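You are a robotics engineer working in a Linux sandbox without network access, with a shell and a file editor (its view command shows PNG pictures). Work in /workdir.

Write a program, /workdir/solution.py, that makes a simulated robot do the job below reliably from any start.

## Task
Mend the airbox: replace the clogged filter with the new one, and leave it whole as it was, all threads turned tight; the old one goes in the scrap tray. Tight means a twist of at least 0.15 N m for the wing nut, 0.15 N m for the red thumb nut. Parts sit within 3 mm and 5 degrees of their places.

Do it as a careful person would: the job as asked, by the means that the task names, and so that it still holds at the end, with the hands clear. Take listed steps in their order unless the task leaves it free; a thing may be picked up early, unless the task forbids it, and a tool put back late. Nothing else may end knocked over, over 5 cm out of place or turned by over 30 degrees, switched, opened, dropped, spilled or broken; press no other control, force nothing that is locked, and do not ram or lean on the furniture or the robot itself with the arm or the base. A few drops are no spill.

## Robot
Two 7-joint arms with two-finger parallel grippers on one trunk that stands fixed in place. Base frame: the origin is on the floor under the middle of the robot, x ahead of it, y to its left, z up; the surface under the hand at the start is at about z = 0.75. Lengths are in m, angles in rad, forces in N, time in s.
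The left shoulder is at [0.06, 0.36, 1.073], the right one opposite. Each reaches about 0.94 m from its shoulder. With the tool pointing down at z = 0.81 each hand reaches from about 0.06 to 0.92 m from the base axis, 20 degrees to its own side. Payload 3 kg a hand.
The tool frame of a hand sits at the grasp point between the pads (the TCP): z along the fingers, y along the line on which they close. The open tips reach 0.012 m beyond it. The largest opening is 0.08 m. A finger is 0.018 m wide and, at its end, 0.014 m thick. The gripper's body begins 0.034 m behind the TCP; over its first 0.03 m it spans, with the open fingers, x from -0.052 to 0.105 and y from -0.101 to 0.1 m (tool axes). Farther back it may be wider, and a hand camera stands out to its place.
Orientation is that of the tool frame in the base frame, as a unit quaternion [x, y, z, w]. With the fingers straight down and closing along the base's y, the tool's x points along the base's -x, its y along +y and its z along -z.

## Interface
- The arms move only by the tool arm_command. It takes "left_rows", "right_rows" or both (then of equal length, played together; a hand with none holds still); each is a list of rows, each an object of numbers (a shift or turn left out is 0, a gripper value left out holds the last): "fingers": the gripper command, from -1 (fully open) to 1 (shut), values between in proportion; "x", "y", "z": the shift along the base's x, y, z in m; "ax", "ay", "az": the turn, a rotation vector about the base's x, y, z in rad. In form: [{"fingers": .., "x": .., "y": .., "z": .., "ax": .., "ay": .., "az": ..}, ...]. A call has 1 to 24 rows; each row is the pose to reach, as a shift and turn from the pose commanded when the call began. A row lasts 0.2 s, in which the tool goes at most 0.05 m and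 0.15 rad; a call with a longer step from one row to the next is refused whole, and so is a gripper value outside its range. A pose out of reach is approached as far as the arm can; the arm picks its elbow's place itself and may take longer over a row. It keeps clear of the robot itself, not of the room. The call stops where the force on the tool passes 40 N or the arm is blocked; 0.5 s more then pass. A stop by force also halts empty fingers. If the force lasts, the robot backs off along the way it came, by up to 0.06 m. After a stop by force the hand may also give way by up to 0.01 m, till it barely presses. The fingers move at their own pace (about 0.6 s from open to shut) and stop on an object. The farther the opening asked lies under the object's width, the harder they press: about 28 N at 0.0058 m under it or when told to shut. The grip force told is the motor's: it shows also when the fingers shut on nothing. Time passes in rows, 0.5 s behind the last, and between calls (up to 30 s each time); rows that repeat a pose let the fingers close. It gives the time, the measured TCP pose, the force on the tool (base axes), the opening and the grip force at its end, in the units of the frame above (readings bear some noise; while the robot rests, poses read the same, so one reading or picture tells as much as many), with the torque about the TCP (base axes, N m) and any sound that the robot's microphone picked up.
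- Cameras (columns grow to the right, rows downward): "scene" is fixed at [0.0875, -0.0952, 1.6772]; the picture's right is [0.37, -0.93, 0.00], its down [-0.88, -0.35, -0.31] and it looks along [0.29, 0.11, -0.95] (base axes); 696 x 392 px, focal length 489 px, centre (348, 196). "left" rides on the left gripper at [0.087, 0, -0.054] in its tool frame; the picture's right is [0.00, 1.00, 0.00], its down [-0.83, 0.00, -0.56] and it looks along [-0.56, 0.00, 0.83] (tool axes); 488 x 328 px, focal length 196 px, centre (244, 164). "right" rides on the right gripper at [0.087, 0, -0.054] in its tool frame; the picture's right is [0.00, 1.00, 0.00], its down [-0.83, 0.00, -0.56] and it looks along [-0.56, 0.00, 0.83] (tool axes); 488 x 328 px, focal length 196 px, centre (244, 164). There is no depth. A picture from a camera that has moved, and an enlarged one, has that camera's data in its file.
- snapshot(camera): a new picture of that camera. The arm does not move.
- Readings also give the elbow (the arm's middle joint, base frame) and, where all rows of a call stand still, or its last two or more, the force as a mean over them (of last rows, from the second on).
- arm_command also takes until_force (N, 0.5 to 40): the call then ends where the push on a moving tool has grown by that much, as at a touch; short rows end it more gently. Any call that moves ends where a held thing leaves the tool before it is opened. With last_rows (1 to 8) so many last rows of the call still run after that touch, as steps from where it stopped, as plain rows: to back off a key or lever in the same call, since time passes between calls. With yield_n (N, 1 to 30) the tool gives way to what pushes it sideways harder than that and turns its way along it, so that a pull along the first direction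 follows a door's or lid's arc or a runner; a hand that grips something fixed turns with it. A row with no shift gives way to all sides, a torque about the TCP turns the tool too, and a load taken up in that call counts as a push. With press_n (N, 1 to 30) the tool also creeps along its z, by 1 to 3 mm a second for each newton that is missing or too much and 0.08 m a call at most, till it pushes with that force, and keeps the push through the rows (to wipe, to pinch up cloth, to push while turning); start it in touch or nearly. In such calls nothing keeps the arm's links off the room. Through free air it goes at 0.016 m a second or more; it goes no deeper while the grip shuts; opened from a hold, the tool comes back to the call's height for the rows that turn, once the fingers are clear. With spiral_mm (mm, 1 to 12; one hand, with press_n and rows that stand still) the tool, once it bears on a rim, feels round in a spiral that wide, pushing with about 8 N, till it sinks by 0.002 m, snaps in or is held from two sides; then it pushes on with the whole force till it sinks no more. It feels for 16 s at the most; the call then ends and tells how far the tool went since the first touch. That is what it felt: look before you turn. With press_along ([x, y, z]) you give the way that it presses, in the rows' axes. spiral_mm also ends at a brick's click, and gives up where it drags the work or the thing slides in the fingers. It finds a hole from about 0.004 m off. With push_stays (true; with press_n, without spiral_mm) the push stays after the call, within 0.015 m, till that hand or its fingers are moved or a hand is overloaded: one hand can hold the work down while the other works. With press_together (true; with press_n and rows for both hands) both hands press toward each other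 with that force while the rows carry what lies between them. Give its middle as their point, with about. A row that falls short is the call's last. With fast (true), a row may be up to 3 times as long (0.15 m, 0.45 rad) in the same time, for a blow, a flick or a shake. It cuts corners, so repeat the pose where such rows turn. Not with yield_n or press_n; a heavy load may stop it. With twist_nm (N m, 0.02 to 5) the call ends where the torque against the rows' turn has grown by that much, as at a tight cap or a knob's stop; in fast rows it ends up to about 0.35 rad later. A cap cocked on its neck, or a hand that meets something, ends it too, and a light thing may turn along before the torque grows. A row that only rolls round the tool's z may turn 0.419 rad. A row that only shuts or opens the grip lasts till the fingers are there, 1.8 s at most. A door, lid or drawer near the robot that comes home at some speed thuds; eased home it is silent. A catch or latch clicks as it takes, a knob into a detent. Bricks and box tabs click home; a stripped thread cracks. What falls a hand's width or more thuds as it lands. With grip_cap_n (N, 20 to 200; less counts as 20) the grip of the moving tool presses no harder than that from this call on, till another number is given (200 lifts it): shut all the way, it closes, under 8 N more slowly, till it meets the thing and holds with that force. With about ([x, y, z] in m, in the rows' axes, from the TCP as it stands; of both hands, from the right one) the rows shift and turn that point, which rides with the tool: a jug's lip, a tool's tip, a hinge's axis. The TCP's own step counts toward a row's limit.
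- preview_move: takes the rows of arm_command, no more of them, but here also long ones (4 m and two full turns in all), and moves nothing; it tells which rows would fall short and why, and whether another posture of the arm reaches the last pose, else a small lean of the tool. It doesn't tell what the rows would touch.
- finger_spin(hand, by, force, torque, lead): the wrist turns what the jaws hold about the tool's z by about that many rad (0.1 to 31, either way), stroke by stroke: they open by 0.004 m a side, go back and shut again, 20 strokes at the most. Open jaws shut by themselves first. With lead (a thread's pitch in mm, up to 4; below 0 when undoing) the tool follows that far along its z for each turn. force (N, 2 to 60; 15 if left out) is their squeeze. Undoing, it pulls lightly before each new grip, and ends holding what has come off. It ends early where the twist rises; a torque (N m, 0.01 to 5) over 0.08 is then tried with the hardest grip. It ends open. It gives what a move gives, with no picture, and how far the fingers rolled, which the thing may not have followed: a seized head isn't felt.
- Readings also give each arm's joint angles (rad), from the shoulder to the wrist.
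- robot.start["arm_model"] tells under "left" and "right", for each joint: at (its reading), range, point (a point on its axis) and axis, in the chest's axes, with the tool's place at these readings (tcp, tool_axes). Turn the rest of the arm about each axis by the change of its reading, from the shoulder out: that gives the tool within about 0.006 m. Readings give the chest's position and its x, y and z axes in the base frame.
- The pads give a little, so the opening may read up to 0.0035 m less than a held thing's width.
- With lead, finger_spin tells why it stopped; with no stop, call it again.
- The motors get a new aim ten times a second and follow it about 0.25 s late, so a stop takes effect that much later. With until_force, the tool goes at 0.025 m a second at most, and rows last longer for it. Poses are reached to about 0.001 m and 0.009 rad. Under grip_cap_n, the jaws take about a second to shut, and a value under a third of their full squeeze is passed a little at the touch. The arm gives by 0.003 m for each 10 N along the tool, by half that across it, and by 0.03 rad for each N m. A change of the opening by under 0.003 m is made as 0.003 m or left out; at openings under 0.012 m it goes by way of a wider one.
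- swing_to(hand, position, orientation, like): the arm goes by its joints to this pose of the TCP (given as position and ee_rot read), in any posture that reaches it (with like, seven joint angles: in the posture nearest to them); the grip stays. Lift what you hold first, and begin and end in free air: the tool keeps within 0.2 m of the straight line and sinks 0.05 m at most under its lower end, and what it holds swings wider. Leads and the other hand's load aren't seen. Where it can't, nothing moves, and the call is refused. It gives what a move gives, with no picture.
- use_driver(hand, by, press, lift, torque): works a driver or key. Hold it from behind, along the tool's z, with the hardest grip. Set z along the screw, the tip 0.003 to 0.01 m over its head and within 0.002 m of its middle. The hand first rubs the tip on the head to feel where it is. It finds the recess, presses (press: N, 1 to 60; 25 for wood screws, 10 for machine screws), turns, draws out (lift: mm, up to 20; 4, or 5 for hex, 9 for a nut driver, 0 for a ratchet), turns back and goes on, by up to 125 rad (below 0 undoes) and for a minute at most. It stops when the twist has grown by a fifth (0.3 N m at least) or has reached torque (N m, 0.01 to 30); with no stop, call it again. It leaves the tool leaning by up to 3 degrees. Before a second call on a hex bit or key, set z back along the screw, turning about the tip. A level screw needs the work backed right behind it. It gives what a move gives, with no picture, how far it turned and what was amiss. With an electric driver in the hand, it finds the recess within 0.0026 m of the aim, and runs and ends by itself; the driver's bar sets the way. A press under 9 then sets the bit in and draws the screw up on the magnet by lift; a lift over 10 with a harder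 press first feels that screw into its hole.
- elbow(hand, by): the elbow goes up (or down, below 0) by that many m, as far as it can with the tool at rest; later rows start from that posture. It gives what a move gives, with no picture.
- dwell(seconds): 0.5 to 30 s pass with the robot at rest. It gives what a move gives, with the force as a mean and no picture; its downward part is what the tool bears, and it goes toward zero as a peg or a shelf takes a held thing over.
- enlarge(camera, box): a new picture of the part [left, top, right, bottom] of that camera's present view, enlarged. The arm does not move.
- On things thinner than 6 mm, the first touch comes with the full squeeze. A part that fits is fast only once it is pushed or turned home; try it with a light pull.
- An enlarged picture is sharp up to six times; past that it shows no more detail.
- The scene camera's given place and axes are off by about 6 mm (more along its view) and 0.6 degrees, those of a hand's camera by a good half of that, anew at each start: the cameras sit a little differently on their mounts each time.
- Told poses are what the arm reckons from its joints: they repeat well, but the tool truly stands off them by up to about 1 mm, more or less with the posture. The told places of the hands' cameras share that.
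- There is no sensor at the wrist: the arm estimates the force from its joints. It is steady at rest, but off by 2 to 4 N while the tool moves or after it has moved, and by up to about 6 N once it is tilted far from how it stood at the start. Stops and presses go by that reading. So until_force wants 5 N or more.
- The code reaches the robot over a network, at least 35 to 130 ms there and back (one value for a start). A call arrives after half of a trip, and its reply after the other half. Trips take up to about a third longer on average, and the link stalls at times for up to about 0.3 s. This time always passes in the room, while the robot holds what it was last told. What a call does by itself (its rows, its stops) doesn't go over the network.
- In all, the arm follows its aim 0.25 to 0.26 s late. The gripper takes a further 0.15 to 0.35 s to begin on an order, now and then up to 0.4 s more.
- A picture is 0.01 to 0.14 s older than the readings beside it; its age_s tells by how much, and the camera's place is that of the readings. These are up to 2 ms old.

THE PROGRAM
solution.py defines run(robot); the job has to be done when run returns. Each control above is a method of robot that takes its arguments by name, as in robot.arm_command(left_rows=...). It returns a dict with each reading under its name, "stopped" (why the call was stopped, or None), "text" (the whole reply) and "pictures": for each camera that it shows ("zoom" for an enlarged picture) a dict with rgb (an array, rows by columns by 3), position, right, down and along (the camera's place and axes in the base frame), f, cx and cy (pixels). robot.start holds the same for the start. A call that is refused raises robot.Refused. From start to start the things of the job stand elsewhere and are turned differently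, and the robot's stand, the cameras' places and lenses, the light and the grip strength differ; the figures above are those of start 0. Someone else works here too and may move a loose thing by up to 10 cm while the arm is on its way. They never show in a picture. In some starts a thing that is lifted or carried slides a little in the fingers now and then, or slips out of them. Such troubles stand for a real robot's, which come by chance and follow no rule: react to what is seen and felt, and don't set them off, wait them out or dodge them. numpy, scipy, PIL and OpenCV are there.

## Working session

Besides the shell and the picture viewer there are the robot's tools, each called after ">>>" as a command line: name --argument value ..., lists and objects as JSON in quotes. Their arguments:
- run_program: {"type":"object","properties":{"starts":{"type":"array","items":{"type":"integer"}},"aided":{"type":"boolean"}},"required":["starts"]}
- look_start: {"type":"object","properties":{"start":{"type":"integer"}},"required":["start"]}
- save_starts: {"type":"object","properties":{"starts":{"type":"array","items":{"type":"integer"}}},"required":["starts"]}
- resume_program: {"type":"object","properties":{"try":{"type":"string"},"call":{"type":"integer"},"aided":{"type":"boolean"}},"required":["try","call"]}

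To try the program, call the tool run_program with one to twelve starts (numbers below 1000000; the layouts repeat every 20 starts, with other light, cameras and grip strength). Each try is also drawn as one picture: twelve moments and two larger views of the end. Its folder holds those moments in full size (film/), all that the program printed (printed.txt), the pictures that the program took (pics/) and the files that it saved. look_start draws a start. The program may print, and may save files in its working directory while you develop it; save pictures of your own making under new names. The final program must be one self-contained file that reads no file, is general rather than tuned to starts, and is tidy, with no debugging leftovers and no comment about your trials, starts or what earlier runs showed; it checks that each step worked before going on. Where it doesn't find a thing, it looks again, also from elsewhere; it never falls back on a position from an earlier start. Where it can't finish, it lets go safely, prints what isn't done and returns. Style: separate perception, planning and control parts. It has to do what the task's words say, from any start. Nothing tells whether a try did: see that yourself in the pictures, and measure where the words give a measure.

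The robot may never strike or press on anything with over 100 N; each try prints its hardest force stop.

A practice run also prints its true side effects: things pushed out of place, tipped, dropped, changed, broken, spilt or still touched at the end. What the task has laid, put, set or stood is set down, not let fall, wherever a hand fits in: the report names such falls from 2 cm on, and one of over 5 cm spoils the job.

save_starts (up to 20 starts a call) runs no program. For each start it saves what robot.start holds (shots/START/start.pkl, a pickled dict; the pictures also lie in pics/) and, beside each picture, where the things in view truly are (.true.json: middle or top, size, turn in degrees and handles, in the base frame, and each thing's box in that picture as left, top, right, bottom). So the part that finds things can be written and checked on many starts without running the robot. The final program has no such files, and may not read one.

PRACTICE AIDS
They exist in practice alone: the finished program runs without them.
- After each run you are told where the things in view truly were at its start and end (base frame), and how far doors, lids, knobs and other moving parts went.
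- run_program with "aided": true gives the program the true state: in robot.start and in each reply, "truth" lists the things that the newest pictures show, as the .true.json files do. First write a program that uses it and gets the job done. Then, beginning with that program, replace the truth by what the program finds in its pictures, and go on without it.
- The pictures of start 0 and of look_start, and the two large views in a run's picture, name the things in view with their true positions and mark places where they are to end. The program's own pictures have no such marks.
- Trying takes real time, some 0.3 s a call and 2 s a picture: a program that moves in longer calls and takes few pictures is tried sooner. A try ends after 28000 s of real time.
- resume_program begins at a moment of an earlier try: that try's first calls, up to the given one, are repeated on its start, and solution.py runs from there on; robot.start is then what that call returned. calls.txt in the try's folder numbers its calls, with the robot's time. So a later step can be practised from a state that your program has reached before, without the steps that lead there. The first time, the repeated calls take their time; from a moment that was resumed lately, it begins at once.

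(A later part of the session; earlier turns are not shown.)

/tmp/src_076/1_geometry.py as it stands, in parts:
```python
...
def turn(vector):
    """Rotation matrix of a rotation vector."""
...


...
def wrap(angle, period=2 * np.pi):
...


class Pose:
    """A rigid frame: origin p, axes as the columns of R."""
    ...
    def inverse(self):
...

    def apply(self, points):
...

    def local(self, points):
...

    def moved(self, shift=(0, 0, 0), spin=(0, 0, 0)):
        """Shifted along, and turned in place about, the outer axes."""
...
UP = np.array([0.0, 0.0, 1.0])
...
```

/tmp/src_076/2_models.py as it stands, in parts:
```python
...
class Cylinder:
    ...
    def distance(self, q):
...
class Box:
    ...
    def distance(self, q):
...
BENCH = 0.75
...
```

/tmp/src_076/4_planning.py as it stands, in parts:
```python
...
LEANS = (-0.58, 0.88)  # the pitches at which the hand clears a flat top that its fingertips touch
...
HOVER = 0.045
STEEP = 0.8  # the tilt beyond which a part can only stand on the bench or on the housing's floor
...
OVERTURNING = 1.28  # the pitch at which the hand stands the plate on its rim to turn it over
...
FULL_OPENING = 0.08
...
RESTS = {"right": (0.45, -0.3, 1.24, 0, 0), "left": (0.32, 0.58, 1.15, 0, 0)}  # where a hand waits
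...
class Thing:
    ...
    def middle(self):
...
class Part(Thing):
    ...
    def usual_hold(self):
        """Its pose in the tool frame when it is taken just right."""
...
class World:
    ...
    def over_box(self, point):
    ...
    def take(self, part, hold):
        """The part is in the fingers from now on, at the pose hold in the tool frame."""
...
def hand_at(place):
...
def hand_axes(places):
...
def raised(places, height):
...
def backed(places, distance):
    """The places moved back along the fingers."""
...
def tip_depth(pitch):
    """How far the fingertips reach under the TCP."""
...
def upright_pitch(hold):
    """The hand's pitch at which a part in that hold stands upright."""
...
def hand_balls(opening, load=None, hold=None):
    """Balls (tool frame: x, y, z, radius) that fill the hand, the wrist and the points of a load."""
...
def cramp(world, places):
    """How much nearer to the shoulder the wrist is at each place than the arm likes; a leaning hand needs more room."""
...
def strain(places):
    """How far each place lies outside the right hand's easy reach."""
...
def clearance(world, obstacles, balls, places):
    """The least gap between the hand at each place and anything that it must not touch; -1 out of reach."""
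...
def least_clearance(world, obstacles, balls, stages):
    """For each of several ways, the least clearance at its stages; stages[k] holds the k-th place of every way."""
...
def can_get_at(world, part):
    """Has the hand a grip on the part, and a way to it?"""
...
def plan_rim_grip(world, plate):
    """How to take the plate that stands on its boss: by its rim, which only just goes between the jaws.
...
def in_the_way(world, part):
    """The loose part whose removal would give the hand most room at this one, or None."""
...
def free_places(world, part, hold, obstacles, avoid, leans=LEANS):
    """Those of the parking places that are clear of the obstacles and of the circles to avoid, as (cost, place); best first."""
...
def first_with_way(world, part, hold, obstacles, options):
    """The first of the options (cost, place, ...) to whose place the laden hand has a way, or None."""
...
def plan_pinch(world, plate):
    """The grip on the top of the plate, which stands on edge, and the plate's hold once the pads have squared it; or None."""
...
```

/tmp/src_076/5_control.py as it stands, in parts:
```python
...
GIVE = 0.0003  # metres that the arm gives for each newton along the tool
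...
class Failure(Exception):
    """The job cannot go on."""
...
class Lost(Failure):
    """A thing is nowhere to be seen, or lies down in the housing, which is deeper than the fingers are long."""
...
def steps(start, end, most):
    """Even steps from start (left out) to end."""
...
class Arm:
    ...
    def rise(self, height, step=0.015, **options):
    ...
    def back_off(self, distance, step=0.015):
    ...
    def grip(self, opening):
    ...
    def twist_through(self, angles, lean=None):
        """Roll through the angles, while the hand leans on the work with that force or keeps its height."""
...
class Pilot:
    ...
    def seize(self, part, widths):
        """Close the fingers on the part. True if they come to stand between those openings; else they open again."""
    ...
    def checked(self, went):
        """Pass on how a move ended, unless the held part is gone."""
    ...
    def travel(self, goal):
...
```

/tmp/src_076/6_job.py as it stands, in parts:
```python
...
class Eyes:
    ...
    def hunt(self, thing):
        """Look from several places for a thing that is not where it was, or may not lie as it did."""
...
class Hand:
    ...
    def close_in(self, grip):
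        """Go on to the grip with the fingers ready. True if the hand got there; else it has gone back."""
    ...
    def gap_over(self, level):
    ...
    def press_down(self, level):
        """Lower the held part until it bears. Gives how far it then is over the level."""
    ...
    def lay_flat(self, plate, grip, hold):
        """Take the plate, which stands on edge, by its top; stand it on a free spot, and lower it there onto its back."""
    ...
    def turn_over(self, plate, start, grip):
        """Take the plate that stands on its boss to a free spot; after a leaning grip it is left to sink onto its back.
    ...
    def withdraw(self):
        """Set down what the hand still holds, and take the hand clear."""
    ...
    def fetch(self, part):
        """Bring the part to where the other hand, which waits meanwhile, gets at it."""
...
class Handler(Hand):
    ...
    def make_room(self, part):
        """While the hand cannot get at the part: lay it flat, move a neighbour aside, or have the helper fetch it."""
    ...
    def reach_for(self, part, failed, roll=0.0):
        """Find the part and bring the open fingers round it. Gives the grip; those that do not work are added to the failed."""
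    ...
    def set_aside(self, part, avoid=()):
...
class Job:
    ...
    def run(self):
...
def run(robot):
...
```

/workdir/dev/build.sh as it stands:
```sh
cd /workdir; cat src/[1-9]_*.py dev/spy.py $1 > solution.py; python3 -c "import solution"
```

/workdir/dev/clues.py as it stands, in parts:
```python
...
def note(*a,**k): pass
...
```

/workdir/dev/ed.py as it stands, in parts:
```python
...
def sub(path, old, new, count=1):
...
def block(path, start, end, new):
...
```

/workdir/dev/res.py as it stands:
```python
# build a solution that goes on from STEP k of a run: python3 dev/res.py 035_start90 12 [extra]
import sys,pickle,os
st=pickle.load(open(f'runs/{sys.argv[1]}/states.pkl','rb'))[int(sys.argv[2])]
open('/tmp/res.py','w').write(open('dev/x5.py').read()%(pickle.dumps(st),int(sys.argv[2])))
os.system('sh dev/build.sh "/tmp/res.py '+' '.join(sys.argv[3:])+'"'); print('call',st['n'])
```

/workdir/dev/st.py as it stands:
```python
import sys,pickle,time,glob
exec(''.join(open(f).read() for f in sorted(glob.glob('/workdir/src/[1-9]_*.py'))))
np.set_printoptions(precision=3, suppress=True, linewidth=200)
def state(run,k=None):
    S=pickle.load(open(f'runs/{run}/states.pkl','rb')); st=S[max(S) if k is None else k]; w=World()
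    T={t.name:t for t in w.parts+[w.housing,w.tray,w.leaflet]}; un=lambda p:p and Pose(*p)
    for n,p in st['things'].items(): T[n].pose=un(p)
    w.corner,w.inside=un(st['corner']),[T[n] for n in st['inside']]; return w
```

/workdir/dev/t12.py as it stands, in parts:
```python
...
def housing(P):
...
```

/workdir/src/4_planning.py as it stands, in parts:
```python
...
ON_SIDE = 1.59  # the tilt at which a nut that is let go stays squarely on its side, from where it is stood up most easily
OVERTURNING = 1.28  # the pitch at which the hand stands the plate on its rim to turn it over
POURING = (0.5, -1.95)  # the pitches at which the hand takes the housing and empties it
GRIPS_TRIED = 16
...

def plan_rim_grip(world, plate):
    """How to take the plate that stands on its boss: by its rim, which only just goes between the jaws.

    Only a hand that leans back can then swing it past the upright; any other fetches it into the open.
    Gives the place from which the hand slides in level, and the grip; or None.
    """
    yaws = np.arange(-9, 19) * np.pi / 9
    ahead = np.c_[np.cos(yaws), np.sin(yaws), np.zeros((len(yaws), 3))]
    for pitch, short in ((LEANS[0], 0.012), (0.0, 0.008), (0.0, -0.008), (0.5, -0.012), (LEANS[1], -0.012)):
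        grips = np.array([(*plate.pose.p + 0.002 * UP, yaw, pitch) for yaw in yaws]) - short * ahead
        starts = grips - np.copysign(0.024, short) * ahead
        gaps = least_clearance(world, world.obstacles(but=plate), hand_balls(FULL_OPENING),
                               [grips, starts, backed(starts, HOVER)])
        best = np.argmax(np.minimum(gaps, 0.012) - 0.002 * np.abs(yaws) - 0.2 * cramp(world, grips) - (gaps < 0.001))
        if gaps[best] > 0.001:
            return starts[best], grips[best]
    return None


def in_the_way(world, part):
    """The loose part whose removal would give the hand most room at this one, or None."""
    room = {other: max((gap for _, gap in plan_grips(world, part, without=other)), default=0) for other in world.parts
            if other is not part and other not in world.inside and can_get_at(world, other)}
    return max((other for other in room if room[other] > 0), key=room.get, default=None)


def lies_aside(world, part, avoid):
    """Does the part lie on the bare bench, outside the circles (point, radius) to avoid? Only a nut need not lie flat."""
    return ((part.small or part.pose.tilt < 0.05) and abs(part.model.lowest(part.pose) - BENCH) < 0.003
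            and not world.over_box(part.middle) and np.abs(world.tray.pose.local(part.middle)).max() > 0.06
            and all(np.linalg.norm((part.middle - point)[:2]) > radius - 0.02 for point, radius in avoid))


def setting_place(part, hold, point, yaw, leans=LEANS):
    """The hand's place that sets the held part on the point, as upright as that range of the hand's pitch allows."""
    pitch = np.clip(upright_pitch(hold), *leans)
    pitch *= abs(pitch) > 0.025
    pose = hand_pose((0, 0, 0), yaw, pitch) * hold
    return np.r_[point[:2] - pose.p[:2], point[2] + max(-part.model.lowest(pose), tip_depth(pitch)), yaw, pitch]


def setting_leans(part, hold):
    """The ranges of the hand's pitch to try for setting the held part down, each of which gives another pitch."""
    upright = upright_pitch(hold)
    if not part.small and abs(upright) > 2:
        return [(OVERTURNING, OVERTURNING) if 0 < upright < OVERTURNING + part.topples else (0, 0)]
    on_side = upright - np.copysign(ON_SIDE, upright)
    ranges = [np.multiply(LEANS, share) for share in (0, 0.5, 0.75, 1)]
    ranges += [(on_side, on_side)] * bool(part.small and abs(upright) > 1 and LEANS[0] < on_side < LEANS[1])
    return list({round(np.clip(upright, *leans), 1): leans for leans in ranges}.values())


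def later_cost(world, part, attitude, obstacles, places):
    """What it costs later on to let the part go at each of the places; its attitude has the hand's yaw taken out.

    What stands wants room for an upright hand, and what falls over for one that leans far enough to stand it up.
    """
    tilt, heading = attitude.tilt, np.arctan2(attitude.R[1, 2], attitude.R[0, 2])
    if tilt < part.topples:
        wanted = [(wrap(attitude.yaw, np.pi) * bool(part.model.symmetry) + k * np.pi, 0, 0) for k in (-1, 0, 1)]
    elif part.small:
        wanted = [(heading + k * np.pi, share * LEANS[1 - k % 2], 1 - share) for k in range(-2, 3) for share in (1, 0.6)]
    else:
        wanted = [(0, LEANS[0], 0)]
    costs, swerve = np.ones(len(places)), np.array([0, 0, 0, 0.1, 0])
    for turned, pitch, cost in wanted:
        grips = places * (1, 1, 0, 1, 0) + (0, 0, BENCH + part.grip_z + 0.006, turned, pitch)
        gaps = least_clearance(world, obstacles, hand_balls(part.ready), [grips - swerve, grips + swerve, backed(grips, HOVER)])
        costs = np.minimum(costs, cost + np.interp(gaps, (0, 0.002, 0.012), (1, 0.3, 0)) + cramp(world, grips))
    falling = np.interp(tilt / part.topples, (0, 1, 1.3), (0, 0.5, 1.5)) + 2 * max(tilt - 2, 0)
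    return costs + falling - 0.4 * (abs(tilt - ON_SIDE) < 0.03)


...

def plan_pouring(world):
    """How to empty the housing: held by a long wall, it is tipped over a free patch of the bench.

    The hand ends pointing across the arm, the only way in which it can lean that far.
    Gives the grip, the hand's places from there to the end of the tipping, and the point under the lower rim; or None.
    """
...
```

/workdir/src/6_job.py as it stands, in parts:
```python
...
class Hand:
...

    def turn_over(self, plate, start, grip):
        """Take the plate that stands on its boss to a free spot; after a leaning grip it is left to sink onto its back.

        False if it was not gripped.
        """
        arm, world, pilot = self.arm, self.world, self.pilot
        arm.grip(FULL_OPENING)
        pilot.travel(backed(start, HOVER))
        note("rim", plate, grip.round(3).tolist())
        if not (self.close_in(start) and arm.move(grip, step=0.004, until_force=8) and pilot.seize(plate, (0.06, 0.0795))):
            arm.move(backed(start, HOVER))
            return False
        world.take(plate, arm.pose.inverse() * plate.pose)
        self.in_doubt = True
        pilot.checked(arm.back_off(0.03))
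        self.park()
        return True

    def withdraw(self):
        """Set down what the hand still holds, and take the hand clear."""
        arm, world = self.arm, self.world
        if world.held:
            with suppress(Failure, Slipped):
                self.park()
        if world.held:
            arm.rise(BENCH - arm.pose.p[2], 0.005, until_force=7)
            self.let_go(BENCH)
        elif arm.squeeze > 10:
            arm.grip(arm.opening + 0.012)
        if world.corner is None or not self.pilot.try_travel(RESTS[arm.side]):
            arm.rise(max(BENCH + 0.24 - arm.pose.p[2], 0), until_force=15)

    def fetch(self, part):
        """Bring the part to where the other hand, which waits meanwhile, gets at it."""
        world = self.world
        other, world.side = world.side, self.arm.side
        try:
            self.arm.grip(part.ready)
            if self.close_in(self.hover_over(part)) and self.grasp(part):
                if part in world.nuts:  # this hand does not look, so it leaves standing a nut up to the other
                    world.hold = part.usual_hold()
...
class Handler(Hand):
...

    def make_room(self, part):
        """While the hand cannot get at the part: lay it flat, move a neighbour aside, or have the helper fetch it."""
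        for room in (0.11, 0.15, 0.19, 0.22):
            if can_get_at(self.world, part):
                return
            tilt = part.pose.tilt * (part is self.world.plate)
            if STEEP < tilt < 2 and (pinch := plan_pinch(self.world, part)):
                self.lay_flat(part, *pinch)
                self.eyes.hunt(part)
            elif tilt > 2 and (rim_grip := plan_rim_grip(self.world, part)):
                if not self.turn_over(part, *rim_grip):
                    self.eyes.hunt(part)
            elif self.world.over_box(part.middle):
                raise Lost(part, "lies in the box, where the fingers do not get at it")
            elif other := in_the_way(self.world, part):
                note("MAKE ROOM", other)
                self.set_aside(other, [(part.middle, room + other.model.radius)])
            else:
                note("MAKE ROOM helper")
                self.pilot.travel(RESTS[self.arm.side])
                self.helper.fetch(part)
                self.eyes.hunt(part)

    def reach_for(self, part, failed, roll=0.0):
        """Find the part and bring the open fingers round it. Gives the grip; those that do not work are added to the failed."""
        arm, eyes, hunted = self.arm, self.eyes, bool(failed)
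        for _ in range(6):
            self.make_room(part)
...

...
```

```bash
cd /workdir && nproc; for s in 1 2 3 4; do (timeout 500 python3 dev/flip.py $s 20 > /tmp/flip$s.txt 2>&1 &) ; done; sleep 100; tail -n 1 /tmp/flip?.txt; cat /tmp/flip?.txt | cut -c1-200 | head -50; grep -h "examined.*plate\|INJECT" runs/075_start*/log.txt | cut -c1-150 | head -60
```

```text
2
==> /tmp/flip1.txt <==
Counter({2: 6, 'nogrip1': 6, 1: 3, 'stuck': 3, 3: 1, 'noroom1': 1}) 25 s

==> /tmp/flip2.txt <==
Counter({'nogrip1': 7, 'stuck': 5, 1: 4, 2: 3, 'noroom1': 1}) 23 s

==> /tmp/flip3.txt <==
Counter({'stuck': 7, 'nogrip1': 5, 2: 4, 1: 3, 'noroom1': 1}) 24 s

==> /tmp/flip4.txt <==
Counter({'nogrip1': 8, 2: 4, 'stuck': 3, 1: 3, 3: 2}) 23 s
040_start108 nogrip1 [0.12 0.07 0.01] [-0.15  0.15  0.01] []
035_start95 nogrip1 [0.15 0.01 0.01] [-0.16 -0.07  0.01] []
040_start109 noroom1 [-0.13  0.1   0.01] [-0.42  0.08  0.01] []
040_start109 nogrip1 [ 0.1  -0.19  0.01] [-0.19 -0.21  0.01] []
040_start111 stuck [0.12 0.12 0.01] [-0.22  0.12  0.01] [([0.59, 0.18, 0.77, 3.84, 0.0], [0.42, -0.38], np.float64(0.0), (0, 0)), ([0.41, -0.38, 0.77, 0.0, 0.0], [0.42, -0.38], np.float64(0.0), (0, 0)
035_start95 stuck [0.13 0.16 0.01] [-0.19  0.08  0.01] [([0.66, 0.04, 0.77, 3.49, 0.0], [0.68, 0.05], np.float64(0.0), (0, 0)), ([0.68, 0.05, 0.77, 1.4, 0.0], [0.68, 0.05], np.float64(0.0), (0, 0)), (
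035_start94 nogrip1 [0.12 0.02 0.01] [-0.14  0.01  0.01] []
035_start98 stuck [-0.13 -0.    0.01] [-0.4  -0.03  0.01] [([0.31, -0.01, 0.77, 0.0, 0.0], [0.58, 0.14], np.float64(0.0), (0, 0)), ([0.59, 0.14, 0.77, 0.0, 0.0], [0.56, 0.14], np.float64(0.0), (0, 0))
035_start95 nogrip1 [0.15 0.06 0.01] [-0.16 -0.01  0.01] []
040_start102 nogrip1 [0.13 0.06 0.01] [-0.17  0.09  0.01] []
Counter({2: 6, 'nogrip1': 6, 1: 3, 'stuck': 3, 3: 1, 'noroom1': 1}) 25 s
035_start96 stuck [-0.1  -0.18  0.01] [-0.33 -0.19  0.01] [([0.36, -0.22, 0.77, 3.14, 0.0], [0.34, 0.23], np.float64(1.57), (0, 0)), ([0.34, 0.23, 0.77, 0.0, 0.0], [0.34, 0.24], np.float64(1.57), (0, 
040_start108 nogrip1 [ 0.15 -0.04  0.01] [-0.14  0.04  0.01] []
040_start110 stuck [0.06 0.16 0.01] [-0.18  0.17  0.01] [([0.44, 0.16, 0.77, 1.75, 0.5], [0.3, 0.23], np.float64(2.62), (0, 0)), ([0.29, 0.23, 0.77, 0.0, 0.0], [0.29, 0.24], np.float64(2.62), (0, 0)),
035_start95 stuck [0.18 0.15 0.01] [-0.14  0.08  0.01] [([0.7, 0.02, 0.77, -0.35, 0.0], [0.68, 0.05], np.float64(0.0), (0, 0)), ([0.68, 0.05, 0.77, 1.4, 0.0], [0.68, 0.05], np.float64(0.0), (0, 0)), (
035_start94 nogrip1 [0.13 0.07 0.01] [-0.15  0.07  0.01] []
035_start98 nogrip1 [0.16 0.27 0.01] [-0.12  0.27  0.01] []
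040_start102 stuck [0.19 0.29 0.01] [-0.13  0.32  0.01] [([0.57, 0.23, 0.77, -0.7, 0.0], [0.56, -0.25], np.float64(2.09), (0, 0)), ([0.57, -0.26, 0.77, 1.75, 0.0], [0.56, -0.25], np.float64(2.09), (0,
040_start106 nogrip1 [-0.05 -0.2   0.01] [-0.34 -0.15  0.01] []
040_start108 nogrip1 [-0.12 -0.11  0.01] [-0.42  0.    0.01] []
040_start106 noroom1 [-0.06 -0.2   0.01] [-0.34 -0.14  0.01] []
040_start103 nogrip1 [-0.01 -0.15  0.01] [-0.28 -0.21  0.01] []
035_start95 stuck [0.12 0.1  0.01] [-0.19  0.02  0.01] [([0.65, -0.02, 0.77, 3.14, 0.0], [0.68, 0.05], np.float64(0.0), (0, 0)), ([0.68, 0.05, 0.77, 1.4, 0.0], [0.68, 0.05], np.float64(0.0), (0, 0)), 
035_start97 nogrip1 [-0.1  -0.19  0.01] [-0.34 -0.24  0.01] []
Counter({'nogrip1': 7, 'stuck': 5, 1: 4, 2: 3, 'noroom1': 1}) 23 s
035_start96 stuck [-0.11  0.21  0.01] [-0.35  0.2   0.01] [([0.37, 0.17, 0.77, -0.35, 0.0], [0.34, 0.24], np.float64(1.57), (0, 0)), ([0.34, 0.24, 0.77, 0.0, 0.0], [0.34, 0.24], np.float64(1.57), (0, 
035_start93 nogrip1 [ 0.07 -0.18  0.01] [-0.2  -0.12  0.01] []
035_start95 stuck [0.11 0.15 0.01] [-0.2   0.07  0.01] [([0.65, 0.03, 0.77, 3.49, 0.0], [0.68, 0.05], np.float64(0.0), (0, 0)), ([0.68, 0.05, 0.77, 1.4, 0.0], [0.68, 0.05], np.float64(0.0), (0, 0)), (
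040_start106 nogrip1 [ 0.15 -0.2   0.01] [-0.14 -0.16  0.01] []
040_start110 stuck [-0.07  0.22  0.01] [-0.3   0.24  0.01] [([0.31, 0.21, 0.77, 0.0, 0.0], [0.29, 0.24], np.float64(2.62), (0, 0)), ([0.28, 0.24, 0.77, 0.0, 0.0], [0.29, 0.24], np.float64(2.62), (0, 0
040_start109 nogrip1 [ 0.1  -0.17  0.01] [-0.19 -0.19  0.01] []
040_start104 nogrip1 [0.12 0.11 0.01] [-0.14  0.18  0.01] []
040_start108 stuck [-0.14  0.19  0.01] [-0.39  0.3   0.01] [([0.37, 0.09, 0.77, -0.35, 0.0], [0.66, 0.1], np.float64(0.52), (0, 0)), ([0.65, 0.1, 0.77, 0.0, 0.0], [0.66, 0.1], np.float64(0.52), (0, 0)
040_start107 noroom1 [-0.04  0.23  0.01] [-0.38  0.06  0.01] []
040_start109 nogrip1 [ 0.05 -0.19  0.01] [-0.24 -0.21  0.01] []
040_start110 stuck [-0.03 -0.22  0.01] [-0.3  -0.19  0.01] [([0.31, -0.23, 0.77, 1.75, 0.0], [0.37, -0.19], np.float64(1.57), (0, 0)), ([0.37, -0.2, 0.77, 1.4, 0.0], [0.37, -0.19], np.float64(1.57), (
035_start98 stuck [ 0.11 -0.26  0.01] [-0.14 -0.27  0.01] [([0.57, -0.26, 0.77, 0.7, 0.0], [0.56, 0.14], np.float64(0.0), (0, 0)), ([0.57, 0.14, 0.77, 0.0, 0.0], [0.56, 0.14], np.float64(0.0), (0, 0))
040_start101 stuck [-0.14  0.11  0.01] [-0.38  0.05  0.01] [([0.27, 0.08, 0.77, -0.7, 0.0], [0.39, -0.43], np.float64(1.05), (0, 0)), ([0.39, -0.44, 0.77, 1.05, 0.0], [0.39, -0.43], np.float64(1.05), 
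Counter({'stuck': 7, 'nogrip1': 5, 2: 4, 1: 3, 'noroom1': 1}) 24 s
040_start104 nogrip1 [0.19 0.26 0.01] [-0.04  0.3   0.01] []
040_start111 stuck [0.18 0.1  0.01] [-0.16  0.12  0.01] [([0.64, 0.16, 0.77, -0.35, 0.0], [0.42, -0.38], np.float64(0.0), (0, 0)), ([0.41, -0.38, 0.77, 0.0, 0.0], [0.42, -0.38], np.float64(0.0), (0, 0
040_start101 nogrip1 [-0.02 -0.17  0.01] [-0.35 -0.25  0.01] []
035_start96 nogrip1 [0.16 0.25 0.01] [-0.09  0.26  0.01] []
040_start106 stuck [0.13 0.28 0.01] [-0.11  0.32  0.01] [([0.53, 0.19, 0.77, 3.49, 0.0], [0.4, -0.27], np.float64(2.09), (0, 0)), ([0.4, -0.28, 0.77, 1.75, 0.0], [0.4, -0.27], np.float64(2.09), (0, 0)
040_start104 nogrip1 [0.12 0.15 0.01] [-0.14  0.21  0.01] []
040_start111 stuck [0.14 0.12 0.01] [-0.21  0.13  0.01] [([0.6, 0.18, 0.77, 3.14, 0.0], [0.42, -0.38], np.float64(0.0), (0, 0)), ([0.41, -0.38, 0.77, 0.0, 0.0], [0.42, -0.38], np.float64(0.0), (0, 0))
035_start94 nogrip1 [0.1  0.14 0.01] [-0.19  0.13  0.01] []
040_start104 nogrip1 [ 0.18 -0.06  0.01] [-0.14 -0.    0.01] []
040_start101 nogrip1 [0.12 0.07 0.01] [-0.15 -0.06  0.01] []
040_start110 nogrip1 [0.05 0.16 0.01] [-0.19  0.17  0.01] []
INJECT end plate [0.44, 0.076, 0.882] 
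examined c374 end plate at[0.4498, 0.0913, 0.7503] yaw-47.3 err[-0.13  0.4   0.8 ] tyaw-53.0 tilt0 0.0142 [0.4497, 0.0912, 0.7581] 0.8006
examined c413 end plate at[0.489, 0.1455, 0.75] yaw48.5 err[-0.9   0.49  0.5 ] tyaw250.0 tilt0 0.0151 [0.4896, 0.1454, 0.7575] 0.8445
INJECT end plate [0.569, -0.272, 0.815] 
examined c369 end plate at[0.5777, -0.2777, 0.7499] yaw-125.4 err[-0.18  0.34  0.44] tyaw128.0 tilt0 0.0116 [0.5772, -0.2781, 0.758] 0.7983
INJECT end plate [0.543, -0.229, 0.882] 
examined c408 end plate at[0.5499, -0.2426, 0.7503] yaw-85.7 err[-0.96  0.42  0.76] tyaw93.0 tilt0 0.0153 [0.55, -0.2427, 0.758] 0.7637
INJECT end plate [0.553, -0.246, 0.859] 
examined c451 end plate at[0.5544, -0.2472, 0.75] yaw44.9 err[-0.5  -0.18  0.54] tyaw104.0 tilt0 0.0143 [0.5541, -0.2475, 0.7583] 0.7969
INJECT end plate [0.557, -0.252, 0.882] 
examined c499 end plate at[0.5563, -0.2526, 0.7497] yaw-82.9 err[-0.61 -0.61  0.18] tyaw95.0 tilt0 0.0140 [0.556, -0.2525, 0.7576] 0.7877
INJECT end plate [0.486, -0.1, 0.882] 
examined c296 end plate at[0.5063, -0.0679, 0.7684] yaw0.7 err[ 0.27 -0.27  0.17] tyaw-8.0 tilt160 2.8679 [0.505, -0.0682, 0.7726] 0.8726
INJECT end plate [0.656, -0.177, 0.882] 
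examined c363 end plate at[0.6545, -0.1775, 0.749] yaw-82.9 err[ 0.53 -0.42 -0.5 ] tyaw1.0 tilt0 0.0054 [0.6545, -0.1784, 0.7575] 0.8380
INJECT end plate [0.585, -0.111, 0.881] 
examined c302 end plate at[0.4666, -0.0311, 0.8102] yaw-134.9 err[-108.77   71.48   26.95] tyaw-5.0 tilt66 0.6989 [0.4806, -0.0333, 0.8243] 0.3224
examined c313 end plate at[0.5665, -0.1021, 0.7862] yaw-36.3 err[-0.07 -0.2   0.26] tyaw-5.0 tilt66 1.1447 [0.5718, -0.1062, 0.7901] 0.8139
INJECT end plate [0.503, 0.123, 0.881] 
examined c303 end plate at[0.4752, 0.0499, 0.7612] yaw179.6 err[-0.14  0.11 -0.69] tyaw-20.0 tilt18 0.3141 [0.4733, 0.0499, 0.7685] 0.8738
examined c336 end plate at[0.529, 0.1413, 0.7491] yaw85.6 err[ 0.07  0.25 -0.39] tyaw-52.0 tilt0 0.0074 [0.528, 0.1416, 0.7575] 0.8790
INJECT end plate [0.381, -0.034, 0.881] over box
examined c428 end plate at[0.4636, 0.0861, 0.77] yaw129.8 err[ 0.12  0.56 -0.61] tyaw171.0 tilt152 2.6500 [0.4637, 0.0845, 0.774] 0.8566
INJECT end plate [0.36, 0.25, 0.882] 
examined c287 end plate at[0.3774, 0.2264, 0.7637] yaw5.5 err[-0.2   0.73 -0.34] tyaw14.0 tilt21 0.3759 [0.3795, 0.2276, 0.7715] 0.9057
INJECT end plate [0.354, 0.291, 0.836] 
examined c332 end plate at[0.3476, 0.29, 0.7501] yaw49.2 err[-0.29  1.02  0.58] tyaw-17.0 tilt0 0.0121 [0.348, 0.2895, 0.758] 0.8335
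examined c418 end plate at[0.3293, 0.3137, 0.7501] yaw0.0 err[-0.6   0.7   0.64] tyaw-17.0 tilt0 0.0071 [0.3296, 0.3136, 0.7579] 0.8403
INJECT end plate [0.33, 0.315, 0.852] 
examined c464 end plate at[0.3291, 0.3129, 0.7499] yaw-40.0 err[-0.82 -0.12  0.41] tyaw-23.0 tilt0 0.0106 [0.3294, 0.3128, 0.758] 0.8389
INJECT end plate [0.634, 0.097, 0.814] 
examined c383 end plate at[0.6329, 0.0986, 0.7496] yaw-43.6 err[0.01 0.55 0.08] tyaw0.0 tilt0 0.0135 [0.6327, 0.0981, 0.7572] 0.8599
INJECT end plate [0.521, -0.067, 0.882] over box
examined c427 end plate at[0.5515, -0.0206, 0.8197] yaw39.0 err[0.49 0.44 0.24] tyaw20.0 tilt0 0.0083 [0.5513, -0.0212, 0.8281] 0.8277
examined c285 end plate at[0.3799, -0.0233, 0.8119] yaw-133.2 err[0.9  0.71 0.43] tyaw-13.0 tilt0 0.0049 [0.3797, -0.0238, 0.8206] 0.7892
INJECT end plate [0.38, -0.024, 0.859] over box
examined c421 end plate at[0.3774, -0.0237, 0.8119] yaw-178.7 err[0.41 0.3  0.4 ] tyaw-35.0 tilt0 0.0016 [0.3772, -0.0239, 0.8208] 0.7835
```

```bash
cd /workdir && cat dev/ed.py; cat dev/st.py; cat dev/spy.py | head -90; cat dev/lg.sh; cat /tmp/x.py
```

```text
import os; os.chdir('/workdir')
G,M,V,P,C,J=['src/'+f for f in ('1_geometry.py','2_models.py','3_perception.py','4_planning.py','5_control.py','6_job.py')]
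def sub(path, old, new, count=1):
    s = open(path).read()
    assert old in s, (path, old[:60])
    open(path, 'w').write(s.replace(old, new, count))
def block(path, start, end, new):
    s = open(path).read(); a = s.index(start); b = s.index(end, a + 1)
    open(path, 'w').write(s[:a] + new + s[b:])
import sys,pickle,time,glob
exec(''.join(open(f).read() for f in sorted(glob.glob('/workdir/src/[1-9]_*.py'))))
np.set_printoptions(precision=3, suppress=True, linewidth=200)
def state(run,k=None):
    S=pickle.load(open(f'runs/{run}/states.pkl','rb')); st=S[max(S) if k is None else k]; w=World()
    T={t.name:t for t in w.parts+[w.housing,w.tray,w.leaflet]}; un=lambda p:p and Pose(*p)
    for n,p in st['things'].items(): T[n].pose=un(p)
    w.corner,w.inside=un(st['corner']),[T[n] for n in st['inside']]; return w


# ---- dev only ----
import pickle, traceback, time
np.set_printoptions(precision=2, suppress=True, linewidth=200)
class Spy:
    def __init__(s, robot):
        s.r = robot; s.start = robot.start; s.Refused = robot.Refused; s.n = 0; s.truth = robot.start.get('truth') or []; s.f = open('log.txt', 'w'); s.t = 0; s.T = {}
    def log(s, *a): print(*a, file=s.f, flush=True)
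    def __getattr__(s, name):
        def call(**kw):
            s.n += 1
            r = getattr(s.r, name)(**kw)
            for p in (r.get('pictures') or {}).values(): p['tag'] = s.n
            if 'truth' in r and name == 'snapshot':
                s.truth = r['truth']; stale(s)
                for t in s.truth:
                    if 'centre' in t and any(k in t['name'] for k in ('tray', 'leaflet', 'filter housing')):
                        o = s.T.get(t['name'])
                        if o and np.abs(np.subtract(o['centre'], t['centre'])).max() > 0.008: s.log('   MOVED', s.n, t['name'], o['centre'], o['yaw'], t['centre'], t['yaw'])
                        s.T[t['name']] = t
            if 'right_position' in r:
                s.t = r['t']; o = {k: v for k, v in kw.items() if not k.endswith('rows')}
                g = lambda k: r[('left_' if 'left_rows' in kw or kw.get('hand') == 'left' else 'right_') + k]
                s.log(f"  c{s.n} t{r['t']:.0f} n{len(kw.get('right_rows', []))} {o or ''} p{g('position')} y{Pose(R=Rotation.from_quat(g('ee_rot')).as_matrix()).yaw:.2f} F{g('contact_force')} Mz{g('moment')[2]} w{g('grip_width')} g{g('grip_force')} q{g('joint angles')[1]:.1f},{g('joint angles')[2]:.1f}", short(r['stopped']), r.get('heard') or '')
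            return r
        return call
STALE = set(); LOST = [None]
def stale(s):
    w = JOB.world
    for th in w.parts + [w.tray, w.housing]:
        if th.pose is None: continue
        t = truth_of(th, th.pose.p)
        if t and ('thumb' not in th.name or sum('thumb' in x['name'] for x in s.truth) == 2):
            d = np.linalg.norm(np.array(t['centre'][:2]) - th.pose.p[:2]); key = (th.name, round(t['centre'][0], 2), round(t['centre'][1], 2))
            if d > 0.022 and not (th.pose.p[2] == BENCH and th is LOST[0]) and key not in STALE: STALE.add(key); s.log(f'STALE c{s.n}', th.name, th.pose.p[:2], '->', t['centre'], t['yaw'], t['tilt'])
STATES = {}
def checkpoint(k):
    w = JOB.world; pk = lambda p: p and (p.p.tolist(), p.R.tolist())
    STATES[k] = dict(n=SPY.n, t=SPY.t, things={t.name: pk(t.pose) for t in w.parts + [w.housing, w.tray, w.leaflet]}, corner=pk(w.corner), inside=[p.name for p in w.inside],
                     error=pk(JOB.camera.error), aim=pk(JOB.arm.aim), aim_yaw=float(JOB.arm.aim_yaw))
    pickle.dump(STATES, open('states.pkl', 'wb'))
def restore(st):
    w = JOB.world; T = {t.name: t for t in w.parts + [w.housing, w.tray, w.leaflet]}; un = lambda p: p and Pose(*p)
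    for n, p in st['things'].items(): T[n].pose = un(p)
    w.corner, w.inside, JOB.camera.error, JOB.arm.aim, JOB.arm.aim_yaw = un(st['corner']), [T[n] for n in st['inside']], un(st['error']), un(st['aim']), st['aim_yaw']
def short(t):
    import re
    return 'STOP ' + re.sub(r'stopped in |\(right hand\)|the | on tool', '', t)[:60] if t else ''
SPY = None; REC = []
KEY = {'cover': 'cover', 'housing': 'filter housing', 'scrap tray': 'scrap tray'}
def truth_of(thing, near):
    key = KEY.get(thing.name, 'thumb' if 'thumb' in thing.name else thing.name)
    c = [t for t in SPY.truth if key in t['name'] and 'centre' in t]
    return min(c, key=lambda t: np.linalg.norm(np.array(t['centre'])[:2] - near[:2]), default=None)
def note(what, *a, peek=False):
    out = []; thing = None
    if what == 'STEP': checkpoint(a[0])
    if what == "SLIPPED": LOST[0] = a[0]
    if what == "grip": LOST[0] = None
    for x in a:
        if isinstance(x, Thing): thing = x; out.append(x.name)
        elif isinstance(x, Pose) and thing is not None and x is a[1]:
            t = truth_of(thing, x.p); mid = x.apply((0.014 * (thing.name == "housing"), 0, (thing.model.height if thing.name != "housing" else .09) / 2))
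            out.append(f"at{np.round(x.p, 4).tolist()} yaw{np.degrees(x.yaw):.1f}" + (f" err{(mid - t['centre']) * 1000} tyaw{t['yaw'] + 90} tilt{t['tilt']}" if t else ''))
        elif isinstance(x, Pose): out.append(f"p{x.p * 1000} r{np.degrees(turn_vector(x.R @ DOWN))}")
        elif isinstance(x, float): out.append(f"{x:.4f}")
        else: out.append(str(x))
    if peek and SPY.start.get('truth') is not None:
        SPY.snapshot(camera='right'); t = truth_of(thing, JOB.arm.pose.p); h = truth_of(JOB.world.housing, JOB.arm.pose.p)
        out.append(f"T{t and (t['centre'], t['yaw'], t['tilt'])} H{h and (h['centre'][:2], h['yaw'])}")
    SPY.log(f"{what} c{SPY.n}", *out)
_vi = View.__init__
def _view_init(self, picture, *a, **k):
    _vi(self, picture, *a, **k)
    if 'tag' in picture:
        names = {id(t.model): t.name for t in JOB.world.parts + [JOB.world.housing, JOB.world.tray, JOB.world.leaflet]}
        pk = lambda L: [(names.get(id(m), 'fingers'), p.p, p.R) for m, p in L]
        REC.append(dict(tag=picture['tag'], err=(JOB.camera.error.p, JOB.camera.error.R), opening=JOB.arm.opening, riders=pk(self.riders), others=pk(self.blockers[len(self.riders):]), truth=SPY.truth))
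View.__init__ = _view_init
_ji = Job.__init__
def _job_init(self, robot):
    global JOB
    JOB = self; _ji(self, robot); self.arm, self.camera = self.handler.arm, self.handler.eyes.camera
Job.__init__ = _job_init
_run = run
def run(robot):
    global SPY
    SPY = Spy(robot); t0 = time.process_time()
    try: _run(SPY)
# usage: lg.sh run from to
awk -v a=$2 -v b=$3 '{ if (match($0,/(^  |[A-Za-z] )c[0-9]+/)) { s=substr($0,RSTART,RLENGTH); sub(/.*c/,"",s); n=s+0 } if (n>=a && n<=b) print }' runs/$1/log.txt | sed -E "s/\{'hand'.*\} p/SWING p/; s/\{'until_force': ([0-9]+)\}/uf\1/; s/ Mz[-0-9.]+//; s/STOP row ([0-9]+) : /STOP\1 /; s/force on tool changed by as much.*/touch/; s/, /,/g" | cut -c1-${4:-165}

# ---- dev only: open the fingers now and then while carrying
DROP = dict(p=0.3, most=4, n=0, left=None, rng=None, only=None)
_take = World.take
def _take2(self, part, hold):
    if DROP['rng'] is None: DROP['rng'] = np.random.default_rng(int(abs(self.housing.pose.p[0]) * 1e6))
    rng = DROP['rng']; p = DROP['p'] * (0.3 if JOB.handler.in_doubt else 1) * (not part.spread) * (1.5 if part is self.wing_nut else 1)
    if DROP['only'] and DROP['only'] not in part.name: p = 0
    DROP['left'] = None
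    if DROP['n'] < DROP['most'] and rng.random() < p: DROP['left'] = int(rng.integers(2, 16) if rng.random() < 0.7 else rng.integers(16, 30))
    _take(self, part, hold)
World.take = _take2
_command = Arm.command
def _command2(self, rows, goal, goal_yaw, **o):
    w = JOB.world
    if w.held and DROP['left'] is not None and not o and 'fingers' not in rows[0]:
        if DROP['left'] < len(rows):
            k, DROP['left'] = DROP['left'], None; DROP['n'] += 1; f = finger_command(self.opening + 0.005)
            rows = [dict(r, fingers=f) if i >= k - 2 else r for i, r in enumerate(rows + [rows[-1]] * 2)][:min(k + 2, 24)]
            SPY.log('INJECT', w.held.name, (self.aim.p + [rows[k].get(a, 0) for a in 'xyz']).round(3).tolist(), 'over box' * w.over_box(self.aim.p + [rows[k].get(a, 0) for a in 'xyz']))
            _command(self, rows, goal, goal_yaw); self.aim, self.aim_yaw = self.pose, self.yaw; self.grip(0.0); return False
        DROP['left'] -= len(rows)
    return _command(self, rows, goal, goal_yaw, **o)
Arm.command = _command2

_run0 = _run
def _run(robot):
    bright = np.median(robot.start['pictures']['right']['rgb']) > 200
    DROP.update(p=0.0 if bright else 0.75, most=4, only='plate')
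    if not bright:
        _s = Job.steps; Job.steps = lambda s: _s(s)[:9]
    _run0(robot)
```

```bash
cd /workdir && python3 - <<'E'
import sys; sys.path.insert(0,'dev')
from ed import *
sub(P,'OVERTURNING = 1.28  # the pitch at which the hand stands the plate on its rim to turn it over\n','OVERTURNED = 1.9  # how far an upside-down plate is turned on its rim before it sinks onto its back by itself\n')
sub(P,'''    if not part.small and abs(upright) > 2:
        return [(OVERTURNING, OVERTURNING) if 0 < upright < OVERTURNING + part.topples else (0, 0)]
''','')
sub(P,'''    elif part.small:
        wanted = [(heading + k * np.pi, share * LEANS[1 - k % 2], 1 - share) for k in range(-2, 3) for share in (1, 0.6)]
    else:
        wanted = [(0, LEANS[0], 0)]
''','''    else:
        wanted = [(heading + k * np.pi, share * LEANS[1 - k % 2], 1 - share) for k in range(-2, 3) for share in (1, 0.6)]
''')
block(P,'def plan_rim_grip','def in_the_way','''def plan_rim_grip(world, plate):
    """How to take the plate that stands on its boss: by its rim, which only just goes between the jaws.

    Gives the place from which the hand slides in level, and the grip; or None.
    """
    yaws = np.arange(-9, 19) * np.pi / 9
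    ahead = np.c_[np.cos(yaws), np.sin(yaws), np.zeros((len(yaws), 3))]
    for pitch, short in ((LEANS[0], 0.012), (-0.3, 0.008), (0.0, 0.006), (0.0, -0.006)):
        grips = np.array([(*plate.pose.p + 0.003 * UP, yaw, pitch) for yaw in yaws]) - short * ahead
        starts = grips - np.copysign(0.024, short) * ahead
        gaps = least_clearance(world, world.obstacles(but=plate), hand_balls(FULL_OPENING),
                               [grips, starts, backed(starts, HOVER)])
        best = np.argmax(np.minimum(gaps, 0.012) - 0.002 * np.abs(yaws) - 0.2 * cramp(world, grips) - (gaps < 0.001))
        if gaps[best] > 0.001:
            return starts[best], grips[best]
    return None


def plan_shove(world, plate):
    """How the shut fingertips bring the plate toward the open: pressed on its middle, or from behind if it stands on edge.

    Gives the hand's places at the start and at the end; or None.
    """
    obstacles, axis, on_edge = world.obstacles(but=plate), plate.pose.R[:, 2], stands_on_edge(plate)
    headings = np.arctan2(axis[0], -axis[1]) + np.arange(0, 2 * np.pi, np.pi if on_edge else np.pi / 12)
    ways = np.c_[np.cos(headings), np.sin(headings), 0 * headings]
    shifts = ways[:, None] * np.arange(0, 0.21, 0.01)[:, None]
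    spots = np.r_[plate.middle[:2], BENCH + 0.002] + shifts
    x, y, _ = np.moveaxis(world.corner.local(spots), -1, 0)
    free, room = np.minimum(x, -y) >= min(0.04, x[0, 0], -y[0, 0]), np.minimum(x, -y) + 0.06
    for thing, pose in obstacles:
        gaps = thing.distance(plate.pose.apply(plate.model.hull) + shifts[:, :, None], pose).min(2)
        free &= gaps > min(gaps[0, 0] - 0.001, 0.003)
        room = np.minimum(room, thing.distance(spots, pose) + 0.04 * (thing.model.height < 0.04))
    lengths = np.linalg.norm(shifts, axis=2)
    costs = 0.1 * lengths - np.minimum(room, 0.13) + strain(spots.reshape(-1, 3)).reshape(lengths.shape)
    costs[~np.logical_and.accumulate(free, 1) | (lengths < 0.025)] = np.inf
    attitudes = np.array(list(product(np.arange(-6, 13) * np.pi / 6, (0, -0.3, 0.3, LEANS[0], 0.6))))
    top = max(plate.pose.p, plate.pose.apply(plate.model.height * UP), key=lambda point: point[2])
    for k in [k for k in np.argsort(costs, None) if costs.flat[k] < np.inf][:150]:
        way, shift = ways[k // costs.shape[1]], np.r_[shifts.reshape(-1, 3)[k], 0, 0]
        tips = plate.pose.p + 0.01 * UP - (plate.model.radius + 0.02) * way + 0.003 * axis * np.sign(axis[2]) if on_edge else top
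        starts = np.c_[tips + tip_depth(attitudes[:, 1:]) * UP, attitudes]
        ends = starts + shift + np.r_[0.01 * way * on_edge, 0, 0]
        gaps = least_clearance(world, obstacles, hand_balls(0.0),
                               [*np.linspace(starts, ends, 9), backed(starts, HOVER), backed(ends, HOVER)])
        best = np.argmax(np.minimum(gaps, 0.012) - 0.01 * np.abs(attitudes[:, 1]) - 0.001 * np.abs(attitudes[:, 0])
                         - 0.2 * cramp(world, starts) - (gaps < 0.001))
        if gaps[best] > 0.001:
            return starts[best], ends[best]
    return None


def stands_on_edge(plate):
    return STEEP < plate.pose.tilt < np.pi - STEEP


''')
sub(P,'def plan_pouring(world):','''def plan_overturning(world):
    """The hand's places that stand the plate, held by its rim, on edge and swivel it on between the pads; or None."""
    plate, hold, obstacles, options = world.held, world.hold, world.obstacles(), []
    costs, spots = zip(*free_places(world, plate, plate.usual_hold(), obstacles, ())[::3][:300] or [(0, np.zeros(5))])
    for pitch in (LEANS[1], 1.2):
        places = np.array(spots) * (1, 1, 0, 1, 0) + (0, 0, BENCH, 0, pitch)
        places[:, :3] -= hand_axes(places) @ hold.p
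        ahead = np.c_[np.cos(places[:, 3]), np.sin(places[:, 3]), np.zeros((len(places), 3))]
        stages = [raised(places - plate.model.radius * (1 + np.cos(angle)) * ahead, plate.model.radius * np.sin(angle))
                  for angle in np.linspace(pitch - wrap(upright_pitch(hold) - np.pi), OVERTURNED, 7)]
        gaps = np.minimum(clearance(world, obstacles, hand_balls(FULL_OPENING, plate, hold), stages[0]),
                          least_clearance(world, obstacles, hand_balls(FULL_OPENING), stages[3::3] + [raised(stages[-1], HOVER)]))
        options += [(costs[k] + 2 * cramp(world, stages[0][k:k + 1])[0] - 5 * min(gaps[k], 0.02), *(s[k] for s in stages))
                    for k in np.flatnonzero(gaps > 0.004)]
    best = first_with_way(world, plate, hold, obstacles, sorted(options, key=lambda option: option[0]))
    return best and best[1:]


def plan_pouring(world):''')
block(J,'    def turn_over(self','    def withdraw(self','''    def turn_over(self, plate, start, grip):
        """Take the plate that stands on its boss, and turn it on its rim at a free spot until it sinks onto its back."""
        arm, world, pilot = self.arm, self.world, self.pilot
        arm.grip(FULL_OPENING)
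        pilot.travel(backed(start, HOVER))
        note("rim", plate, grip.round(3).tolist())
        if not (self.close_in(start) and arm.move(grip, step=0.004, until_force=8) and pilot.seize(plate, (0.06, 0.0795))):
            arm.move(backed(start, HOVER))
            return
        world.take(plate, arm.pose.inverse() * plate.pose)
        pilot.checked(arm.back_off(0.03))
        if not (way := plan_overturning(world)):
            raise Failure(f"there is no room to turn the {plate.name} over")
        pilot.travel(raised(way[0], 0.02))
        note("over", plate, way[0].round(3).tolist(), way[-1].round(3).tolist(), peek=True)
        self.press_down(BENCH)
        note("stood", plate, self.gap_over(BENCH), arm.opening, peek=True)
        sink = arm.aim.p[2] - way[0][2] - 5 * GIVE
        for place in way[1:]:
            pilot.checked(arm.move(raised(place, sink), step=0.004))
            note("swivel", plate, arm.opening, peek=True)
        world.held, plate.pose = None, Pose(np.r_[way[-1][:2], BENCH])
        arm.grip(FULL_OPENING)
        note("open", plate, peek=True)
        arm.rise(HOVER, step=0.008)
        note("laid", plate, peek=True)

    def shove(self, plate, start, end):
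        """Move the plate with the shut fingertips from the one place to the other."""
        arm = self.arm
        arm.grip(0.0)
        self.pilot.travel(backed(start, HOVER))
        note("shove", plate, start.round(3).tolist(), end.round(3).tolist(), peek=True)
        if not arm.move(backed(start, -0.004 * (not stands_on_edge(plate))), step=0.003, until_force=7):
            arm.twist_through([0.0], 7)
        note("touch", plate, arm.push, peek=True)
        before = arm.pose.p
        arm.move(arm.place + end - start, step=0.005, until_force=15)
        note("shoved", plate, arm.push, peek=True)
        plate.pose = plate.pose.moved((arm.pose.p - before) * (1, 1, 0))
        arm.back_off(HOVER)

''')
block(J,'    def make_room(self','    def reach_for(self','''    def make_room(self, part):
        """While the hand cannot get at the part: right it, move a neighbour aside, shove it, or have the helper fetch it."""
        world = self.world
        for room in (0.11, 0.15, 0.19, 0.22, 0.22, 0.22):
            if can_get_at(world, part):
                return
            if part is world.plate and stands_on_edge(part) and (pinch := plan_pinch(world, part)):
                self.lay_flat(part, *pinch)
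            elif part is world.plate and part.pose.tilt > 3 and (rim_grip := plan_rim_grip(world, part)):
                self.turn_over(part, *rim_grip)
            elif world.over_box(part.middle):
                raise Lost(part, "lies in the box, where the fingers do not get at it")
            elif other := in_the_way(world, part):
                note("MAKE ROOM", other)
                self.set_aside(other, [(part.middle, room + other.model.radius)])
                continue
            elif part is world.plate and (shove := plan_shove(world, part)):
                self.shove(part, *shove)
            else:
                note("MAKE ROOM helper")
                self.pilot.travel(RESTS[self.arm.side])
                self.helper.fetch(part)
            self.eyes.hunt(part)

''')
E
cat > dev/flip.py <<'E'
# kinematic benchmark of turning an inverted plate: python3 dev/flip.py seed n
import sys; sys.path.insert(0,'/workdir/dev')
from st import *
from collections import Counter
rng=np.random.default_rng(int(sys.argv[1])); res=Counter(); t0=time.time()
runs=sorted(glob.glob('runs/040_start*'))+[d for d in sorted(glob.glob('runs/035_start*')) if int(d[14:])>=92]
for it in range(int(sys.argv[2])):
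    d=runs[rng.integers(len(runs))][5:]; w=state(d,int(rng.choice([5,8]))); n=w.plate
    if n in w.inside: w.inside.remove(n)
    n.pose=None
    while True:
        p=w.housing.pose.apply((rng.uniform(-.14,.2),rng.uniform(-.3,.3),0.014)); x,y,_=w.corner.local(p)
        if x>0.02 and y<-0.02 and min(t.distance(p,q) for t,q in w.obstacles())>0.042: break
    n.pose=Pose(np.r_[p[:2],BENCH+.015],turn((0,np.pi,0))); out='stuck'; tr=[]
    for move in range(0,5):
        g=plan_rim_grip(w,n)
        if not g:
            s=plan_shove(w,n)
            if not s: out='noshove'+str(move); break
            n.pose=n.pose.moved((s[1]-s[0])[:3]); tr.append(w.housing.pose.local(n.pose.p)[:2].round(2).tolist()); continue
        w.take(n,hand_at(g[1]).inverse()*n.pose); s=plan_overturning(w)
        out='noroom'+str(move) if s is None else move; tr.append(g[1][4]); break
    res[out]+=1
    if isinstance(out,str): print(d,out,w.housing.pose.local(p).round(2),w.leaflet.pose.local(p).round(2),tr)
print(res,'%.0f s'%(time.time()-t0))
E
for s in 1 2; do (timeout 500 python3 dev/flip.py $s 40 > /tmp/flip$s.txt 2>&1 &) ; done; sleep 75;  cat /tmp/flip[12].txt | cut -c1-200 | head -50
```

```text
040_start109 noroom1 [ 0.1  -0.19  0.01] [-0.19 -0.21  0.01] [[0.16, -0.33], np.float64(0.0)]
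035_start94 stuck [0.12 0.02 0.01] [-0.14  0.01  0.01] [[0.12, 0.06], [0.12, 0.03], [0.12, 0.06], [0.12, 0.03], [0.12, 0.06]]
040_start102 stuck [0.13 0.06 0.01] [-0.17  0.09  0.01] [[0.14, 0.09], [0.13, 0.06], [0.14, 0.09], [0.13, 0.06], [0.14, 0.09]]
040_start100 stuck [0.13 0.1  0.01] [-0.14  0.07  0.01] [[0.12, 0.07], [0.12, 0.04], [0.12, 0.07], [0.12, 0.04], [0.12, 0.07]]
040_start109 noroom0 [-0.09  0.15  0.01] [-0.37  0.13  0.01] [np.float64(-0.3)]
040_start101 stuck [0.06 0.17 0.01] [-0.18  0.05  0.01] [[0.03, 0.16], [0.06, 0.17], [0.03, 0.16], [0.06, 0.17], [0.03, 0.16]]
040_start104 noshove0 [0.16 0.29 0.01] [-0.06  0.33  0.01] []
Counter({0: 28, 1: 5, 'stuck': 4, 'noroom1': 1, 'noroom0': 1, 'noshove0': 1}) 20 s
035_start94 stuck [0.13 0.07 0.01] [-0.15  0.07  0.01] [[0.12, 0.04], [0.12, 0.07], [0.12, 0.04], [0.12, 0.07], [0.12, 0.04]]
040_start106 noshove0 [-0.05 -0.2   0.01] [-0.34 -0.15  0.01] []
040_start103 noroom2 [-0.01 -0.15  0.01] [-0.28 -0.21  0.01] [[-0.04, -0.18], [-0.07, -0.2], np.float64(0.0)]
040_start103 noroom1 [-0.07 -0.27  0.01] [-0.35 -0.31  0.01] [[-0.05, -0.19], np.float64(0.0)]
040_start102 noshove0 [-0.12 -0.05  0.01] [-0.4  -0.04  0.01] []
Counter({0: 28, 1: 6, 'noshove0': 2, 2: 1, 'stuck': 1, 'noroom2': 1, 'noroom1': 1}) 18 s
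```

```bash
cd /workdir && cat > /tmp/body.py <<'E'
    def first():
        h.eyes.hunt(w.plate)
        s = plan_shove(w, w.plate); h.shove(w.plate, *s); h.eyes.hunt(w.plate)
    steps_ = [('hunt', first)] + job.steps()[8:9]
    job.steps = lambda: steps_
    job.run()
E
python3 dev/h182.py /tmp/body.py
```

```text
(no output)
```

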